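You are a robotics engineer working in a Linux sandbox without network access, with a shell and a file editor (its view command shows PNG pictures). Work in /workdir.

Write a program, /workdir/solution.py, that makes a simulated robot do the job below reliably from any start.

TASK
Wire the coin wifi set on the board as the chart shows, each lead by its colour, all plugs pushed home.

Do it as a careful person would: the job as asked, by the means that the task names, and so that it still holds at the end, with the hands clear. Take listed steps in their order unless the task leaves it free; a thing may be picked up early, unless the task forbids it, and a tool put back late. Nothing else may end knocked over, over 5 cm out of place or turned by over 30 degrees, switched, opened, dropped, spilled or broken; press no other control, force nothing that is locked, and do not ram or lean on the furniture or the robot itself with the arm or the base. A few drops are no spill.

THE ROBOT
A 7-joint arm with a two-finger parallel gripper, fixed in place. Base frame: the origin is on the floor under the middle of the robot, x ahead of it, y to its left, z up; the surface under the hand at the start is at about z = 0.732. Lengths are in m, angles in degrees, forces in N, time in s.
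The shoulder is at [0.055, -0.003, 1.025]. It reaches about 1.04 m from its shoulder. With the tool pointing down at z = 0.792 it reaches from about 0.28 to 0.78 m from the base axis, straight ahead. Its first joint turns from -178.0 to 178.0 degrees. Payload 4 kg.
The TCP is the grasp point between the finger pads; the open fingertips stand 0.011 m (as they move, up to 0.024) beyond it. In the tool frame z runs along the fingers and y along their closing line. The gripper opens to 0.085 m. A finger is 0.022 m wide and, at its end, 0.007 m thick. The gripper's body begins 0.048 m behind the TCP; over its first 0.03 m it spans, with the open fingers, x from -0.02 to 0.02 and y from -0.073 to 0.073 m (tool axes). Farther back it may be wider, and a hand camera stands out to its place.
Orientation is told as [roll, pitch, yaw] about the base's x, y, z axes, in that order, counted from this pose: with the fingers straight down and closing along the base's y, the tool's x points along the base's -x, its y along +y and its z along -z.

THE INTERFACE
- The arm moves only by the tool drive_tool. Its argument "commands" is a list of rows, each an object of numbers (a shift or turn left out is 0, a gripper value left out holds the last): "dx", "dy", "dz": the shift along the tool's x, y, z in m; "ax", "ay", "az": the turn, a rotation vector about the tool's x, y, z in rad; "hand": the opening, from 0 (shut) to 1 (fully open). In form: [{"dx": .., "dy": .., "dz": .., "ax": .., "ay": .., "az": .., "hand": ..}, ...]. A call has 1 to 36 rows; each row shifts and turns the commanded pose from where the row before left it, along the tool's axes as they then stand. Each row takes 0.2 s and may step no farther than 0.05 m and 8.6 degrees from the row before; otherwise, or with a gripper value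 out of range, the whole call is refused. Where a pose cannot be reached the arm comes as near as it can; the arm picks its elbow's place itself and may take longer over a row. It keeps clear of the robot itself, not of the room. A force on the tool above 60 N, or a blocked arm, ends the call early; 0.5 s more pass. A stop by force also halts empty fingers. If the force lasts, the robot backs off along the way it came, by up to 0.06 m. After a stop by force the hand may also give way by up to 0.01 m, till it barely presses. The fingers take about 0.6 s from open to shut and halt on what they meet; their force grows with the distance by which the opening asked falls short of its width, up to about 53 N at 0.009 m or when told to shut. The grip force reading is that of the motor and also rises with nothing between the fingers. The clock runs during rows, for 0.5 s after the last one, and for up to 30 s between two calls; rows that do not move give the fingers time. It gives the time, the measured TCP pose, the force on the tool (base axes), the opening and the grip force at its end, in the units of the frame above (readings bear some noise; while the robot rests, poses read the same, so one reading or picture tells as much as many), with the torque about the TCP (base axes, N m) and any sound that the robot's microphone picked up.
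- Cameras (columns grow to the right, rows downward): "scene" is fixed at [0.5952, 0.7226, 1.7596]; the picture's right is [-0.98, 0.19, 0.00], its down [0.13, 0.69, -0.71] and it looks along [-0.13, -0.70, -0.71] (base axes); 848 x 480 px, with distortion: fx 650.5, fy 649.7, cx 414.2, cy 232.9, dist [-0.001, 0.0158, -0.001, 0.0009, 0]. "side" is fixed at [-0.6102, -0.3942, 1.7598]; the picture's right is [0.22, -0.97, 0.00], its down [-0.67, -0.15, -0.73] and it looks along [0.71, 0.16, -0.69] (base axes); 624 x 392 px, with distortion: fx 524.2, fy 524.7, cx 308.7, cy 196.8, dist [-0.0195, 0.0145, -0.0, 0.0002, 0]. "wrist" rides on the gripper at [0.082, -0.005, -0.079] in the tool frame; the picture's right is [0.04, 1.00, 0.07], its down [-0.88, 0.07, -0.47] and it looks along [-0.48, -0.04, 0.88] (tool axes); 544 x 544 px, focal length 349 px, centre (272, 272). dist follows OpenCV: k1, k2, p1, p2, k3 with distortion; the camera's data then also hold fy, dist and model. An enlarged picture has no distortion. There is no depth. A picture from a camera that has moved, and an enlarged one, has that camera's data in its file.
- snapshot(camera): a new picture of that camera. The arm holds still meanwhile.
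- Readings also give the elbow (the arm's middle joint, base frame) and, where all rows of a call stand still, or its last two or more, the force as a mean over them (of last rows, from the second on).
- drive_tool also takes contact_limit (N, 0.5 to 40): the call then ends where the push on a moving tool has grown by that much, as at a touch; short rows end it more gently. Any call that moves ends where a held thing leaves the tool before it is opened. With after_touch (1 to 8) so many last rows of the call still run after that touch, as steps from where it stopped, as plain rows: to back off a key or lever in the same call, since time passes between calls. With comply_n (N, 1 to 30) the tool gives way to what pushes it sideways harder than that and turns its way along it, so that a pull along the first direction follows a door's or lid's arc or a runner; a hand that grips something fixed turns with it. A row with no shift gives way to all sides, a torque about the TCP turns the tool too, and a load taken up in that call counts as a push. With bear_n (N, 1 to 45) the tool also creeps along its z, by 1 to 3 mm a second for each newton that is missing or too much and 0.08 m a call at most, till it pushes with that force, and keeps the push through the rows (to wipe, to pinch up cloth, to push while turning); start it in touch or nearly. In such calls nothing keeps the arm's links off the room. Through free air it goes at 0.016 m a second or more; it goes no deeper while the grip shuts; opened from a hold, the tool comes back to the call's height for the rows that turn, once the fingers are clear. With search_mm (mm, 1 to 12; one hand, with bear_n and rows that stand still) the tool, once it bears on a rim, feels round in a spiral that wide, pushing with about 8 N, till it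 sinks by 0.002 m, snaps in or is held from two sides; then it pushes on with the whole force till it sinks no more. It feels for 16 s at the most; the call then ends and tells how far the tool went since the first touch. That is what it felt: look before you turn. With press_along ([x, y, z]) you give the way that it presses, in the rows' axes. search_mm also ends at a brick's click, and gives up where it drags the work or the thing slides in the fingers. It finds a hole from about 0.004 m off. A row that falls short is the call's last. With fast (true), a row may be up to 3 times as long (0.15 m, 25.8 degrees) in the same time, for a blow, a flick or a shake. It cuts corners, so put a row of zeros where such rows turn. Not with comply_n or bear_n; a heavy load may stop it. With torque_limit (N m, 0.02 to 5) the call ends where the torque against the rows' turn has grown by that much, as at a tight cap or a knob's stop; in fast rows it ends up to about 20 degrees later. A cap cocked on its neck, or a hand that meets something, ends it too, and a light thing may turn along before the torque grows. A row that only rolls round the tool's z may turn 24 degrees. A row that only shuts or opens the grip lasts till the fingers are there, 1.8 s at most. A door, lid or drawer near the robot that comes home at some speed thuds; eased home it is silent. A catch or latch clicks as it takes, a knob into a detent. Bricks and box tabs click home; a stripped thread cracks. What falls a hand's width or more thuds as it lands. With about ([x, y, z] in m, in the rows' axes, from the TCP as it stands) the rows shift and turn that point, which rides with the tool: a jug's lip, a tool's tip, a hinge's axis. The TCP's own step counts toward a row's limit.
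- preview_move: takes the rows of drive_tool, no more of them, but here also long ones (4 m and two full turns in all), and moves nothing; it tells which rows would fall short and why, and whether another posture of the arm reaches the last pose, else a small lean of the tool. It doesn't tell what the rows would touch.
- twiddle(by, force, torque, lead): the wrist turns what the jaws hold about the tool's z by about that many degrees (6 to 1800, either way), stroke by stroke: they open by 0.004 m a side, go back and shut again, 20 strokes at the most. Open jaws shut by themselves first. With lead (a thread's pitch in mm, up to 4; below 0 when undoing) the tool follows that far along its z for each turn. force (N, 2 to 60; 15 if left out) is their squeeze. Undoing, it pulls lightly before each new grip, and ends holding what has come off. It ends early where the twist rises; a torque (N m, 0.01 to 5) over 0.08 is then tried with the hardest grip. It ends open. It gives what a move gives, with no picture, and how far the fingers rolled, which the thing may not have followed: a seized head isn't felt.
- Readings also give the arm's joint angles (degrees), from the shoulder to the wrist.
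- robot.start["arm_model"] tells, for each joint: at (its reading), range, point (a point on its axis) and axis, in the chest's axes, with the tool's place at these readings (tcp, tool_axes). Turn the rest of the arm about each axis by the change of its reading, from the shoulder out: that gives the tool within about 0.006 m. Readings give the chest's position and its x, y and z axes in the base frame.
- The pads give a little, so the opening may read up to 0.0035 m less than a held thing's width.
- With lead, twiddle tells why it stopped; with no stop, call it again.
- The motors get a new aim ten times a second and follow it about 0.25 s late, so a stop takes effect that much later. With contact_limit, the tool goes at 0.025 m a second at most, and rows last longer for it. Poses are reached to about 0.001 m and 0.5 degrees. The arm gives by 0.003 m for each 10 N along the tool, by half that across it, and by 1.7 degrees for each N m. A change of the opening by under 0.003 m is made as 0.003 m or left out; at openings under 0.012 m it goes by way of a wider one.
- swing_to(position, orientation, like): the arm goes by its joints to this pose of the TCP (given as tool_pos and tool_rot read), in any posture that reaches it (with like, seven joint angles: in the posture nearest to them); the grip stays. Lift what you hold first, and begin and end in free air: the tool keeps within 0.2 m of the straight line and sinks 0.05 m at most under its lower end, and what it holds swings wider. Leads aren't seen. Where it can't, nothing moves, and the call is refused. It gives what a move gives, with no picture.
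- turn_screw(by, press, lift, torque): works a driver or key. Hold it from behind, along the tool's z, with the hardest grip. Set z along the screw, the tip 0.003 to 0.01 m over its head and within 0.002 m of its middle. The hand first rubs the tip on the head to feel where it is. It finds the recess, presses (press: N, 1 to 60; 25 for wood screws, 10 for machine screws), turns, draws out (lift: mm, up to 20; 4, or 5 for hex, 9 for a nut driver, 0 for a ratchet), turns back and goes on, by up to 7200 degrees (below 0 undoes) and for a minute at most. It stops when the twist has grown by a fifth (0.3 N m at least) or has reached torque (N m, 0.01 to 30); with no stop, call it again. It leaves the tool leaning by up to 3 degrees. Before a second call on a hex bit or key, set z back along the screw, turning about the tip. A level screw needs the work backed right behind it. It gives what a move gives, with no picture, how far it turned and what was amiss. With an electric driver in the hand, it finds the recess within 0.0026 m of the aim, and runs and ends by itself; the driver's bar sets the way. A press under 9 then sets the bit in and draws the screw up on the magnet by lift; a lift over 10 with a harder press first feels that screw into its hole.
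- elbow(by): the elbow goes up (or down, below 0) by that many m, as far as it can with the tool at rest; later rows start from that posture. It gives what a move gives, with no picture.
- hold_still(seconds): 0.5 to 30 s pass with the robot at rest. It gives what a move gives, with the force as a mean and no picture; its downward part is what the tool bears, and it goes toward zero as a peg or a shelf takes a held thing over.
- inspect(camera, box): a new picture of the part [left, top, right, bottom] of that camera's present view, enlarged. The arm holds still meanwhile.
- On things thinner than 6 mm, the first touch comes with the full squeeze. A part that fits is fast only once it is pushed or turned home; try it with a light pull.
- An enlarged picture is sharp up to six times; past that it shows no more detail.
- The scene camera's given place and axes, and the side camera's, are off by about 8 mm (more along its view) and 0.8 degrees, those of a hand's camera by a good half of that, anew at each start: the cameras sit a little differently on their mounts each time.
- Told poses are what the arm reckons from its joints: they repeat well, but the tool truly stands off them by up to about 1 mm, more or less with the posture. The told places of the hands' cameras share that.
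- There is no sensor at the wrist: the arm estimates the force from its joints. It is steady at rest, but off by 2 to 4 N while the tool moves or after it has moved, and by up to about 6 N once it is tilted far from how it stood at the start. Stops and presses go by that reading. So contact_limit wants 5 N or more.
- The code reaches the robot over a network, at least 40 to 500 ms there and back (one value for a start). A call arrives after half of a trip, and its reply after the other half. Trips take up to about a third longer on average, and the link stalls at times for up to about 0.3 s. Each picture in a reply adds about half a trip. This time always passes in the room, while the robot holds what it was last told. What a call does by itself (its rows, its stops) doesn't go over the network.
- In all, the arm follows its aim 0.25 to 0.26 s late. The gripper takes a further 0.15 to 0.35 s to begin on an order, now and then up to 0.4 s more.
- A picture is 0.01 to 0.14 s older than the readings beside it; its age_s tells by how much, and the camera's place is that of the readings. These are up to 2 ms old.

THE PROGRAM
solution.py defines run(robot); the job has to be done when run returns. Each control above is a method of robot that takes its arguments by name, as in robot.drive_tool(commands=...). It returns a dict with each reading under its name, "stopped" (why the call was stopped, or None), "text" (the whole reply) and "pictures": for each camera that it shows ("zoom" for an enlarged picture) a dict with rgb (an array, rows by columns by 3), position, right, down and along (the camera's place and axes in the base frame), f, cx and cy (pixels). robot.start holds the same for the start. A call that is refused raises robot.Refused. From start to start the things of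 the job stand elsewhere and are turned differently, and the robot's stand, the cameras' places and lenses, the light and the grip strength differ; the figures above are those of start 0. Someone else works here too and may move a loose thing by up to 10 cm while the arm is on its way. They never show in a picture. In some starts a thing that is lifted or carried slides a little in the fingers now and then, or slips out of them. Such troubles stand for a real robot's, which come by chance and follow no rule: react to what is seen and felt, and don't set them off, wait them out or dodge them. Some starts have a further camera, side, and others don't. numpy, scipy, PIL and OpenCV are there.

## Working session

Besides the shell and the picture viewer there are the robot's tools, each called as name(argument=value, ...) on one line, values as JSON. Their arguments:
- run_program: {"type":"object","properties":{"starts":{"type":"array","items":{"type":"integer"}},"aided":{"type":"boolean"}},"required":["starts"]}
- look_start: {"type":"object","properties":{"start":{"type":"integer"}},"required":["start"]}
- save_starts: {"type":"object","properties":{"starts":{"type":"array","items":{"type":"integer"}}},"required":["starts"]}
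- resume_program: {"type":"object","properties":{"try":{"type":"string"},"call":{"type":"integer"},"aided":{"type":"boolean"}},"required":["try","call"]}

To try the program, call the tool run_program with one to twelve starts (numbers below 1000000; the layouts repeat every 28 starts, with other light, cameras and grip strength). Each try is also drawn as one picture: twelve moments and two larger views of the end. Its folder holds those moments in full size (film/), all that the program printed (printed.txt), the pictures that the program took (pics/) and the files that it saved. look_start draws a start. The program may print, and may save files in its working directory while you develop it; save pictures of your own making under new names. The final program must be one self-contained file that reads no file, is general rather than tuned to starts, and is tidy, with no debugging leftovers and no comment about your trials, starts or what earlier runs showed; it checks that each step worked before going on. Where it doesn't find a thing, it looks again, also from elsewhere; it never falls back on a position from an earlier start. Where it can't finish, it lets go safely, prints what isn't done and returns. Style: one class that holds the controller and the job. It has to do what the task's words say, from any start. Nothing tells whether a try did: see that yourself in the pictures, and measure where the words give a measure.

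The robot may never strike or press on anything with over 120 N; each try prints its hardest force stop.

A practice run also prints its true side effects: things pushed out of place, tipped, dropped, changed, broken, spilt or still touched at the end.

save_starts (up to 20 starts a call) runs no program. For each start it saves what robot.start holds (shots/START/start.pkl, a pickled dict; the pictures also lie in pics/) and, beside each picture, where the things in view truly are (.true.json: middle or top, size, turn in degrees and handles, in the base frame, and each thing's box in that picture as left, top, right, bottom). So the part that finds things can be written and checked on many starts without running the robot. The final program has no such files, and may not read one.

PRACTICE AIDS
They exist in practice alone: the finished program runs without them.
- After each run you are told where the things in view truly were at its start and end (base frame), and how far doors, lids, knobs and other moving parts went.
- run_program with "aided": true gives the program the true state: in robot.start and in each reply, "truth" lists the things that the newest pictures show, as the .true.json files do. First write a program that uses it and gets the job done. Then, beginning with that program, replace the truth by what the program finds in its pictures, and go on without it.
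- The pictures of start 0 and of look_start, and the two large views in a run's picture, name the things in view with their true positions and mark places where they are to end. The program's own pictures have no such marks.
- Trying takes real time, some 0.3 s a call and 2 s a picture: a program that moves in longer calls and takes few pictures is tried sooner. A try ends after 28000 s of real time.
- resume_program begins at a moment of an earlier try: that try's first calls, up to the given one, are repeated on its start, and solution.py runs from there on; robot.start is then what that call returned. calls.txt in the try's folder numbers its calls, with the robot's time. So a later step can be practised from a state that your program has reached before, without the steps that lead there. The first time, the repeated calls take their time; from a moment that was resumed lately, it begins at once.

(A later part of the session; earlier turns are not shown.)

```bash
cd /workdir; ls; wc -l parts/*.py dev/*.py; cat parts/p0_head.py
```

```text
__pycache__
b.sh
dev
lg
parts
pics
runs
shots
solution.py
start0
   111 parts/p0_head.py
   118 parts/p1_motion.py
    53 parts/p2_camera.py
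   176 parts/p3_board.py
   280 parts/p4_leads.py
   234 parts/p5_plan.py
   238 parts/p6_job.py
    39 dev/ba0.py
    75 dev/base.py
    47 dev/boards.py
    34 dev/e1.py
    36 dev/e2.py
    52 dev/e3.py
    43 dev/e3lib.py
    40 dev/e4.py
    28 dev/grip.py
  1210 dev/main.py
    16 dev/mont.py
    12 dev/o_cal.py
     6 dev/o_cl.py
    12 dev/o_fit.py
    22 dev/o_hov.py
    13 dev/o_hue.py
     8 dev/o_mask.py
    16 dev/o_obs.py
     9 dev/o_plan.py
    17 dev/o_spot.py
    49 dev/off.py
    36 dev/ortho0.py
    25 dev/ortho1.py
    33 dev/t_collect.py
   100 dev/t_dev.py
  3188 total
"""Wires the coin wifi set: seven leads, fourteen plugs, each pushed home in its socket."""
import contextlib
import itertools
from types import SimpleNamespace as Record

import cv2
import numpy as np
from scipy.optimize import least_squares, minimize
from scipy.spatial import cKDTree
from scipy.spatial.transform import Rotation

MM = 1e-3
X, Y, Z = np.eye(3)
TOOL_DOWN = np.diag([-1.0, 1.0, -1.0])

# The board's frame: x from the router to the aerial, y away from the robot, z up from the table.
# Devices (mm): middle along x, width, depth, height of the top.
DEVICES = {
    "router": (-284.7, 126.0, 101.5, 42.5),
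    "supply": (-142.0, 121.0, 91.5, 52.0),
    "controller": (0.0, 121.0, 116.0, 39.7),
    "injector": (123.0, 86.5, 116.0, 39.7),
    "coin": (232.1, 86.5, 111.0, 61.5),
    "aerial": (337.9, 76.5, 120.5, 46.0),
}
# Sockets (mm from the middle of their device) and the kind of plug that each takes.
SOCKETS = {
    "router LAN": (-29.6, -22.0, "rj45"),
    "router 12V": (34.4, -22.0, "barrel"),
    "supply 12VA": (-41.4, -18.0, "barrel"),
    "supply 5V": (0.0, -18.0, "usb-a"),
    "supply 12VB": (41.4, -18.0, "barrel"),
    "controller WAN": (-41.4, -31.7, "rj45"),
    "controller LAN": (0.0, -31.7, "rj45"),
    "controller COIN": (41.4, -31.7, "jack"),
    "controller 5V": (-29.6, 16.6, "usb-c"),
    "injector DATA": (-21.7, -31.7, "rj45"),
    "injector OUT": (21.7, -31.7, "rj45"),
    "injector 12V": (0.0, 16.6, "barrel"),
    "coin PULSE": (0.0, -29.6, "jack"),
    "aerial LAN": (0.0, -33.6, "rj45"),
}
# The chart: the two sockets of each lead.
CHART = {
    "white": ("supply 5V", "controller 5V"),
    "orange": ("supply 12VB", "injector 12V"),
    "red": ("supply 12VA", "router 12V"),
    "green": ("controller LAN", "injector DATA"),
    "purple": ("controller COIN", "coin PULSE"),
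    "yellow": ("injector OUT", "aerial LAN"),
    "blue": ("controller WAN", "router LAN"),
}
LENGTHS = {"white": 0.222, "orange": 0.33, "red": 0.222, "green": 0.222, "purple": 0.31, "yellow": 0.31, "blue": 0.407}
# Colours of the leads: range of hue, and the mix of red, green and blue in which each stands out.
HUES = {
    "white": (0, 360, (0, 0, 1)),
    "orange": (12, 39, (1, 0, -1)),
    "red": (-30, 12, (1, -1, 0)),
    "green": (85, 175, (-1, 1, 0)),
    "purple": (245, 315, (0, -1, 1)),
    "yellow": (39, 80, (0, 1, -1)),
    "blue": (185, 245, (-1, 0, 1)),
}
# Plugs (mm): width, thickness and edge radius of the body, then width, thickness and length of the tip.
PLUGS = {
    "rj45": (15.0, 12.0, 2.0, 11.8, 8.2, 12.3),
    "barrel": (11.0, 11.0, 5.5, 5.5, 5.5, 9.5),
    "jack": (10.0, 10.0, 5.0, 3.5, 3.5, 13.5),
    "usb-a": (15.7, 8.7, 2.0, 12.0, 4.5, 8.5),
    "usb-c": (12.2, 7.8, 2.0, 8.3, 2.5, 6.2),
}
ROUND = ("barrel", "jack")
BODY, BOOT, CABLE = 22.5 * MM, 9 * MM, 3.8 * MM
BEZEL = (22.0, 19.0)
LINKS = (0.4208, 0.3143, 0.3095)
TABLE_HEIGHT, CLEAR = 0.732, 0.19
Setback = RuntimeError


def unit(v):
    v = np.asarray(v, float)
    return v / np.maximum(np.linalg.norm(v, axis=-1, keepdims=True), 1e-12)


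def spin(vector):
    return Rotation.from_rotvec(vector).as_matrix()


def turn(axis, degrees):
    return spin(np.multiply.outer(np.radians(degrees), axis))


def heading(v):
    return np.degrees(np.arctan2(v[1], v[0]))


class Wiring:
    """The controller and the job."""

    def __init__(self, robot):
        self.robot = robot
        model = robot.start["arm_model"]
        self.shoulder = np.array(robot.start["chest position"]) + np.array(model["point"][0]) * [1, 1, 0]
        self.mount, self.sounds = np.zeros(6), ""
        self.read(robot.start)
        wrist = self.view(robot.start["pictures"]["wrist"])
        self.eye_offset = self.R.T @ (wrist.eye - self.p)
        self.eye_axes = self.R.T @ wrist.axes
        self.focal, self.frame_size = wrist.f, len(wrist.rgb)
        self.shapes = {kind: self.plug_parts(kind) for kind in PLUGS}
        self.seated, self.extents, self.failed = set(), {}, []
```

View /workdir/pics/a.png

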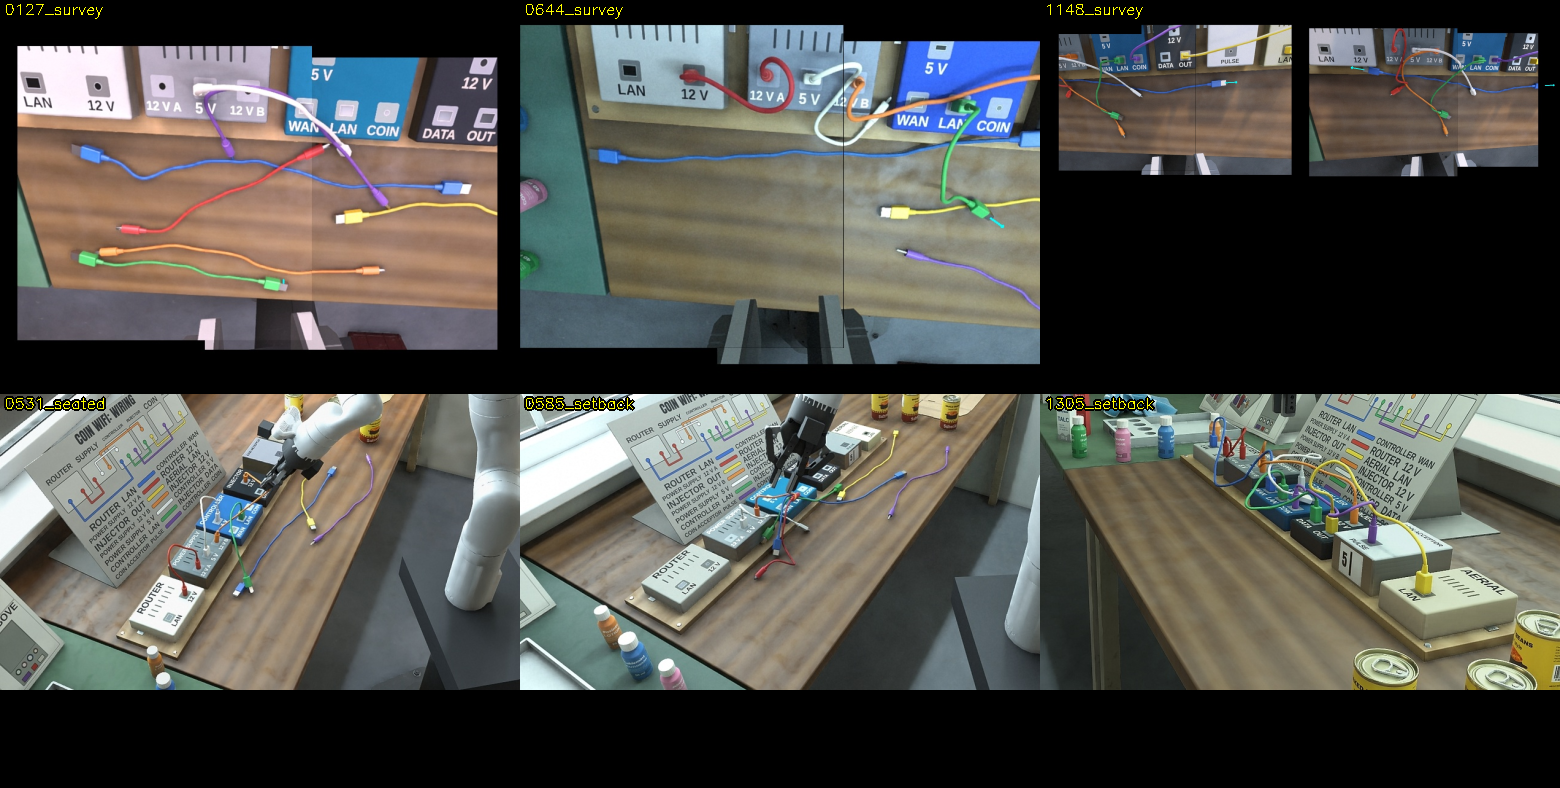

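```bash
cd /workdir; cat parts/p1_motion.py parts/p2_camera.py parts/p3_board.py
```

```text
    # ------------------------------------------------------------------ moving

    def read(self, reply):
        self.reply = reply
        self.p = np.array(reply["tool_pos"])
        self.R = Rotation.from_euler("xyz", reply["tool_rot"], degrees=True).as_matrix() @ TOOL_DOWN
        self.joints = np.array(reply["joint angles"])
        self.force = np.array(reply["wrist_force"])
        self.width = reply["gripper_width"]
        self.sounds += reply.get("heard") or ""
        return reply

    def rows(self, poses, step=0.048, angle=8.5):
        """Rows that lead from the present pose through the given ones."""
        rows, p0, R0 = [], self.p, self.R
        for p, R in poses:
            w = Rotation.from_matrix(R0.T @ R).as_rotvec()
            count = int(max(np.linalg.norm(p - p0) / step, np.degrees(np.linalg.norm(w)) / angle)) + 1
            for i in range(count):
                shift = (R0 @ spin(w * i / count)).T @ (p - p0)
                rows.append(dict(zip(("dx", "dy", "dz", "ax", "ay", "az"), (np.r_[shift, w] / count).tolist())))
            p0, R0 = p, R
        return rows

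    def drive(self, rows, **options):
        """Runs the rows; tells whether they ran to their end."""
        for i in range(0, len(rows), 36):
            if self.read(self.robot.drive_tool(commands=rows[i:i + 36], **options))["stopped"]:
                return False
        return True

    def move(self, p, R=None, settle=0, step=0.045, **options):
        return self.drive(self.rows([(p, self.R if R is None else R)], step) + [{}] * settle, **options)

    def follow(self, poses, step=0.048):
        """Drives through the poses, and raises the elbow whenever it has swung low."""
        rows = self.rows(poses, step) + [{}, {}]
        for i in range(0, len(rows), 12):
            if not self.drive(rows[i:i + 12]):
                return False
            if self.joints[1] > 70 and abs(self.joints[2]) > 40:
                with contextlib.suppress(self.robot.Refused):
                    self.read(self.robot.elbow(by=0.1))
        return True

    def postures(self, p, R):
        """Joint angles with the elbow up, for both ways of the wrist, and the wrist's distance."""
        upper, fore, hand = LINKS
        w = p - hand * R[..., 2] - self.shoulder
        reach = np.linalg.norm(w, axis=-1)
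        q4 = np.arccos(np.clip((reach ** 2 - upper ** 2 - fore ** 2) / (2 * upper * fore), -1, 1))
        q1 = np.arctan2(w[..., 1], w[..., 0])
        q2 = np.arccos(w[..., 2] / reach) - np.arctan2(fore * np.sin(q4), upper + fore * np.cos(q4))
        M = turn(Y, -np.degrees(q2 + q4)) @ turn(Z, -np.degrees(q1)) @ R * [-1, -1, 1]
        ways = [np.stack([q1, q2, 0 * q1, q4, -np.arctan2(s * M[..., 1, 2], s * M[..., 0, 2]),
                          s * np.arccos(np.clip(M[..., 2, 2], -1, 1)),
                          -np.arctan2(s * M[..., 2, 1], -s * M[..., 2, 0])], -1) for s in (1, -1)]
        return np.degrees(ways), reach

    def align(self, p, R):
        for _ in range(4):
            self.move(p, R, settle=1)
            if np.linalg.norm(self.p - p) < 0.45 * MM:
                break
        return np.linalg.norm(self.p - p) < 2 * MM and Rotation.from_matrix(self.R.T @ R).magnitude() < 0.03

    def grip(self, opening):
        self.drive([dict(hand=min(1.0, opening / 0.085)), {}, {}])

    def roll(self, p, R):
        """The tool's lean from straight down, and its roll: zero with the camera turned away from the base."""
        lean = unit(np.cross(R[:, 2], Z)) * np.arccos(np.clip(-R[2, 2], -1, 1))
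        outward = spin(-lean) @ R[:, 0]
        return lean, (heading(outward) - heading(p - self.shoulder) + 180) % 360 - 180

    def present_roll(self):
        roll = self.roll(self.p, self.R)[1]
        return roll + 360 * round((self.joints[4] + self.joints[6] - roll) / 360)

    def route(self, corners, R0, roll0, R1, roll1, step=0.04, angle=7.5):
        """Poses along a line of corners, in which lean and roll change evenly."""
        lean0, lean1 = self.roll(corners[0], R0)[0], self.roll(corners[-1], R1)[0]
        yaw0, yaw1 = (roll + heading(p - self.shoulder) + 180 for roll, p in ((roll0, corners[0]), (roll1, corners[-1])))
        marks = np.r_[0, np.cumsum(np.linalg.norm(np.diff(corners, axis=0), axis=1) + 1e-9)]
        count = int(max(marks[-1] / step, np.hypot(yaw1 - yaw0, np.degrees(np.linalg.norm(lean1 - lean0))) / angle)) + 1
        return [(np.array([np.interp(t * marks[-1], marks, values) for values in np.transpose(corners)]),
                 spin(lean0 + t * (lean1 - lean0)) @ turn(Z, yaw0 + t * (yaw1 - yaw0)) @ TOOL_DOWN)
                for t in np.arange(1, count + 1) / count]

    def reachable(self, poses):
        picked = [poses[i] for i in np.unique(np.linspace(0, len(poses) - 1, 34).round().astype(int))]
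        try:
            return "would fall short" not in self.robot.preview_move(commands=self.rows(picked, 4, 180))
        except self.robot.Refused:
            return False

    def swing(self, p, R, roll):
        like = min(self.postures(p, R)[0], key=lambda q: abs(q[4]) + abs(q[4] + q[6] - roll))
        angles = Rotation.from_matrix(R @ TOOL_DOWN).as_euler("xyz", degrees=True)
        try:
            self.read(self.robot.swing_to(position=p.tolist(), orientation=angles.tolist(), like=like.tolist()))
        except self.robot.Refused:
            return False
        return True

    def travel(self, p, R, roll=None):
        """Takes the empty hand through free air, and by the joints if the arm has wound itself up."""
        roll = self.roll(p, R)[1] if roll is None else roll
        for _ in range(2):
            poses = self.route([self.p, p], self.R, self.present_roll(), R, roll)
            wound = abs(self.joints[2]) > 60 or abs(self.joints[4]) > 110 or not self.reachable(poses)
            if wound and min(self.p[2], p[2]) > TABLE_HEIGHT + 0.16 and self.swing(p, R, roll):
                poses = [(p, R)]
            self.follow(poses)
            if np.linalg.norm(self.p - p) < 0.01 and Rotation.from_matrix(self.R.T @ R).magnitude() < 0.05:
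                return True
        return False

    # ------------------------------------------------------------------ seeing

    def view(self, picture, mount=np.zeros(6)):
        axes = np.stack([picture["right"], picture["down"], picture["along"]], 1)
        return Record(rgb=picture["rgb"], f=picture["f"], centre=np.array([picture["cx"], picture["cy"]]) - 0.5,
                      eye=picture["position"] + axes @ mount[3:], axes=axes @ spin(mount[:3]),
                      p=self.p, R=self.R, width=self.width)

    @staticmethod
    def project(view, points):
        d = (points - view.eye) @ view.axes
        return view.centre + view.f * d[..., :2] / np.maximum(d[..., 2:], 1e-6)

    @staticmethod
    def rays(view, pixels):
        d = (np.asarray(pixels, float) - view.centre) / view.f
        return unit(d @ view.axes[:, :2].T + view.axes[:, 2])

    @staticmethod
    def sample(image, pixels):
        """Values of the image at these pixels, and which of them lie inside it."""
        flat = pixels.reshape(-1, 2).astype(np.float32)
        padded = np.resize(flat, (len(flat) // 1024 + 1, min(1024, len(flat)), 2))
        values = cv2.remap(image, padded, None, cv2.INTER_LINEAR).reshape(-1, *image.shape[2:])[:len(flat)]
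        inside = ((pixels >= 0) & (pixels <= np.array(image.shape[1::-1]) - 1)).all(-1)
        return values.reshape(pixels.shape[:-1] + image.shape[2:]), inside

    def picture(self, target=None, span=None):
        """A wrist picture: the whole view, or enlarged to so many metres round the target."""
        if target is None:
            return self.view(self.robot.snapshot(camera="wrist")["pictures"]["wrist"], self.mount)
        size = self.frame_size
        d = (target - self.p - self.R @ self.eye_offset) @ (self.R @ self.eye_axes)
        half = int(np.clip(self.focal * span / d[2], size / 6, size) / 2)
        u, v = np.clip(size / 2 + self.focal * d[:2] / d[2], half, size - half).astype(int).tolist()
        reply = self.robot.inspect(camera="wrist", box=[u - half, v - half, u + half, v + half])
        return self.view(reply["pictures"]["zoom"], self.mount)

    def look(self, target, eye, roll=0.0):
        """Brings the wrist camera to the eye point, with the target in the part of its view that is free."""
        outward = unit((target - self.shoulder) * [1, 1, 0])
        for _ in range(12):
            along = unit(target - eye)
            right = unit(np.cross(along, turn(Z, roll) @ outward))
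            R = np.stack([right, np.cross(along, right), along], 1) @ turn(X, -10.0) @ self.eye_axes.T
            R = Rotation.from_matrix(R).as_matrix()
            p = eye - R @ self.eye_offset
            (joints, _), reach = self.postures(p, R)
            if reach < 0.71 and joints[1] > -12 and joints[3] < 135 and joints[5] < 108:
                break
            eye = eye + outward * (0.015 if joints[1] <= -12 or joints[3] >= 135 else -0.015)
        return self.travel(p, R)

    # ------------------------------------------------------------------ the board

    def outline_contrast(self, views, pose):
        """How well the edges of the six device tops show for the board at (x, y, heading, scale)."""
        along = np.linspace(-0.45, 0.45, 7)[:, None]
        points = np.array([[[x, 0, h] + (along * np.cross(out, Z) + out / 2) * [w, d, 0] * pose[3] + side * 4 * out
                            for x, w, d, h in DEVICES.values() for out in (X, -X, Y, -Y)] for side in (-1, 1)])
        points = [pose[0], pose[1], TABLE_HEIGHT] + points * MM @ turn(Z, pose[2]).T
        total = 0.0
        for view in views:
            colours, inside = self.sample(view.rgb, self.project(view, points))
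            step = np.diff(np.log(colours + 15.0), axis=0)[0] * inside.all(0)[..., None]
            total += np.minimum(np.linalg.norm(step.mean(1), axis=-1), 0.9).sum()
        return total

    def spot_board(self, views):
        """The board's rough pose, from the blue controller and the row of boxes beside it."""
        grid = np.stack(np.meshgrid(np.arange(-0.4, 1, 0.004), np.arange(-1, 1, 0.004), TABLE_HEIGHT + 0.04), -1)[:, :, 0]
        poses = []
        for view in views:
            colours = self.sample(view.rgb, self.project(view, grid))[0].astype(float)
            blueness = (colours[..., 2] - colours[..., 0]) / (colours.sum(-1) + 20)
            for level in (0.15, 0.24):
                mask = cv2.morphologyEx((blueness > level).astype(np.uint8), cv2.MORPH_CLOSE, np.ones((5, 5)))
                count, labels = cv2.connectedComponents(cv2.morphologyEx(mask, cv2.MORPH_OPEN, np.ones((5, 5))))
                for blob in (grid[labels == k] for k in range(1, count)):
                    x, y, _ = blob.mean(0)
                    new = all(np.hypot(x - pose[0], y - pose[1]) > 0.004 for pose in poses)
                    if new and 300 < len(blob) < 2500 and 0.4 < np.hypot(x, y) < 0.9:
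                        poses += [np.array([x, y, np.degrees(np.arctan2(y, x)) + a, 1]) for a in range(-130, -49, 2)]
        poses.sort(key=lambda pose: -self.outline_contrast(views, pose))
        spread = np.vstack([np.zeros(4), np.diag([0.012, 0.012, 1.7, -0.02])])
        fits = [minimize(lambda q: -self.outline_contrast(views, q), pose, method="Nelder-Mead",
                         options=dict(initial_simplex=pose + spread, maxfev=150)) for pose in poses[:4]]
        if not fits:
            return False
        x, y, yaw, self.scale = min(fits, key=lambda fit: fit.fun).x
        self.origin, self.axes = np.array([x, y, TABLE_HEIGHT]), turn(Z, yaw)
        return True

    def place(self, x, y, z):
        return self.origin + self.axes @ [x, y, z]

    def fit_mount(self, views):
        """Finds how the wrist camera truly sits, so that rays to the same feature meet, and corrects the views."""
        sift = cv2.SIFT_create(700, enable_precise_upscale=True)
        features = [sift.detectAndCompute(cv2.cvtColor(view.rgb, cv2.COLOR_RGB2GRAY), None) for view in views]
        index, sights = [], []
        for i, j in itertools.combinations(range(len(views)), 2):
            if 0.03 < np.linalg.norm(views[i].eye - views[j].eye) < 0.33 and min(len(features[k][0]) for k in (i, j)) > 2:
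                for best, second in cv2.BFMatcher().knnMatch(features[i][1], features[j][1], k=2):
                    if best.distance < 0.7 * second.distance:
                        index.append((i, j))
                        sights.append([self.rays(views[k], features[k][0][n].pt) @ views[k].axes
                                       for k, n in ((i, best.queryIdx), (j, best.trainIdx))])
        index, sights = np.array(index), np.array(sights)
        axes, eyes = np.array([view.axes for view in views]), np.array([view.eye for view in views])

        def meet(mount):
            rays = ((axes @ spin(mount[:3]))[index] @ sights[..., None])[..., 0]
            starts = (eyes + axes @ mount[3:])[index]
            normal, base = np.cross(rays[:, 0], rays[:, 1]), starts[:, 1] - starts[:, 0]
            depth = (np.cross(base, rays[:, 1]) * normal).sum(1) / (normal ** 2).sum(1)
            return (base * unit(normal)).sum(1) / MM, starts[:, 0, 2] + depth * rays[:, 0, 2]

        gap, height = meet(self.mount)
        keep = (abs(gap) < 15) & (abs(height - TABLE_HEIGHT - 0.05) < 0.1)
        index, sights = index[keep], sights[keep]
        for softness in (1.5, 0.25):
            self.mount = least_squares(lambda m: meet(m)[0], self.mount, loss="cauchy", f_scale=softness, x_scale=MM).x
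        for view in views:
            view.eye, view.axes = view.eye + view.axes @ self.mount[3:], view.axes @ spin(self.mount[:3])

    def plan_view(self, view, middle, half, pitch):
        """The picture redrawn as seen from above on the level of a point, in the board's axes."""
        x, y = (np.arange(-round(h / pitch), round(h / pitch) + 1) * pitch for h in half)
        points = middle + x[None, :, None] * self.axes[:, 0] + y[:, None, None] * self.axes[:, 1]
        return np.sqrt(self.sample(view.rgb, self.project(view, points))[0].astype(np.float32))

    @staticmethod
    def box_contrast(image, half_x, half_y, cap):
        """For every pixel, how sharply a box of this size round it stands out on all four sides."""
        total = 0
        for axis, reach, length in ((1, half_x, half_y), (0, half_y, half_x)):
            size = 2 * int(0.75 * length) + 1
            slope = cv2.blur(np.gradient(image, axis=axis), (1, size) if axis else (size, 1))
            edge = np.log1p(np.linalg.norm(slope, axis=-1) / cap)
            total = total + np.roll(edge, round(reach), axis) + np.roll(edge, -round(reach), axis)
        return total

    def top_level(self, name, views):
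        """The height at which the pictures of a device's top agree."""
        x, w, d, h = np.array(DEVICES[name]) * MM

        def agreement(level):
            middle = np.r_[self.place(x, 0, 0)[:2], level]
            tops = [self.plan_view(view, middle, (w / 2 - 0.008, d / 2 - 0.008), 0.6 * MM).sum(-1) for view in views]
            return np.corrcoef([(top - cv2.GaussianBlur(top, (0, 0), 8)).ravel() for top in tops]).sum()

        level = TABLE_HEIGHT + h
        for span, step in ((0.02, 0.002), (0.0018, 0.0002)):
            level = max(level + np.arange(-span, span + step / 2, step), key=agreement)
        return level

    def bezel_map(self, middle, views, reach, pitch):
        """How clearly a socket's frame shows at each place round this point."""
        image = np.mean([self.plan_view(view, middle, (0.013 + reach, 0.012 + reach), pitch) for view in views], 0)
        half = np.array(BEZEL) * MM * self.scale / pitch / 2
        score = self.box_contrast(cv2.GaussianBlur(image, (0, 0), 1.5), *half, 0.03)
        (row, column), n = np.array(score.shape) // 2, round(reach / pitch)
        return score[row - n:row + n + 1, column - n:column + n + 1]

    def fit_bezel(self, middle, views, reach):
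        score = self.bezel_map(middle, views, reach, 0.2 * MM)
        _, peak, _, where = cv2.minMaxLoc(score)
        return middle + self.axes[:, :2] @ (np.array(where) - len(score) // 2) * 0.2 * MM, peak

    def fit_board(self, close):
        """Places the board and every socket from the enlarged pictures of each device."""
        tops = {name: self.top_level(name, views) for name, views in close.items()}
        owners = [socket.split()[0] for socket in SOCKETS]
        middles = np.array([[DEVICES[name][0], 0, 0] for name in owners]) * MM
        offsets = np.array([[x, y, 0] for x, y, _ in SOCKETS.values()]) * MM

        def layout(change):
            """The sockets for a board that is shifted along x and y, turned and sized."""
            local = middles + change[..., None, 3:] * offsets
            local = local + change[..., None, 2:3] * np.cross(Z, local) + change[..., None, :3] * [1, 1, 0]
            return self.origin * [1, 1, 0] + local @ self.axes.T + np.outer([tops[name] for name in owners], Z)

        self.scale, steps = 0.975, np.arange(-0.015, 0.0151, 0.00125)
        rough = layout(np.array([0, 0, 0, self.scale]))
        maps = [self.bezel_map(point, close[name], 0.024, 0.6 * MM) for point, name in zip(rough, owners)]
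        shifts, peaks = np.array(list(itertools.product(steps, steps, 2 * steps))), []
        for size in np.arange(0.93, 1.04, 0.02):
            changes = np.c_[shifts, np.full(len(shifts), size)]
            pixels = (layout(changes) - rough) @ self.axes[:, :2] / (0.6 * MM) + 40
            score = sum(self.sample(image, pixels[:, k])[0] for k, image in enumerate(maps))
            peaks.append((score.max(), changes[score.argmax()].tolist()))
        best = np.array(max(peaks)[1])
        self.scale = best[3]
        found = np.array([self.fit_bezel(point, close[name], 2 * MM)[0] for point, name in zip(layout(best), owners)])
        best = least_squares(lambda q: (layout(q) - found).ravel() / MM, best, loss="soft_l1", f_scale=0.3).x
        agree = np.linalg.norm(found - layout(best), axis=1) < MM
        self.sockets = dict(zip(SOCKETS, np.where(agree[:, None], found, layout(best))))
        table = np.median([tops[name] - DEVICES[name][3] * MM * best[3] for name in DEVICES])
        self.origin, self.axes, self.scale = np.r_[self.place(*best[:3])[:2], table], self.axes @ spin(best[2] * Z), best[3]
        return agree.sum() >= 10

    def find_board(self):
        """Finds the board, calibrates the wrist camera on it and measures the sockets."""
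        views = [self.view(picture) for picture in self.robot.start["pictures"].values()]
        self.drive([dict(hand=0.3)])
        for bearing in (None, -25, 15, -65):
            if bearing is None and self.spot_board(views):
                target = self.origin
            else:
                target = turn(Z, bearing or 0) @ [0.65, 0, TABLE_HEIGHT]
            self.look(target, target * [0.8, 0.8, 1] + 0.58 * Z)
            views.append(self.picture())
            if not self.spot_board(views):
                continue
            self.mount, wide, close = np.zeros(6), [], {name: [] for name in DEVICES}
            for k, pair in enumerate(zip(list(DEVICES)[::2], list(DEVICES)[1::2])):
                x = np.mean([DEVICES[name][0] for name in pair]) * MM
                for side, back in ((-1, 0.03), (0, 0.14), (1, 0.03)):
                    self.look(self.place(x, 0, 0.045), self.place(x + 0.11 * side, -back, 0.33), 30 * side * (-1) ** k)
                    wide.append(self.picture())
                    for name in pair:
                        close[name].append(self.picture(self.place(DEVICES[name][0] * MM, 0, 0.045), 0.17))
            self.fit_mount(wide + sum(close.values(), []))
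            if self.spot_board(wide) and self.fit_board(close):
                return True
            views = wide[1::3]
        return False
```

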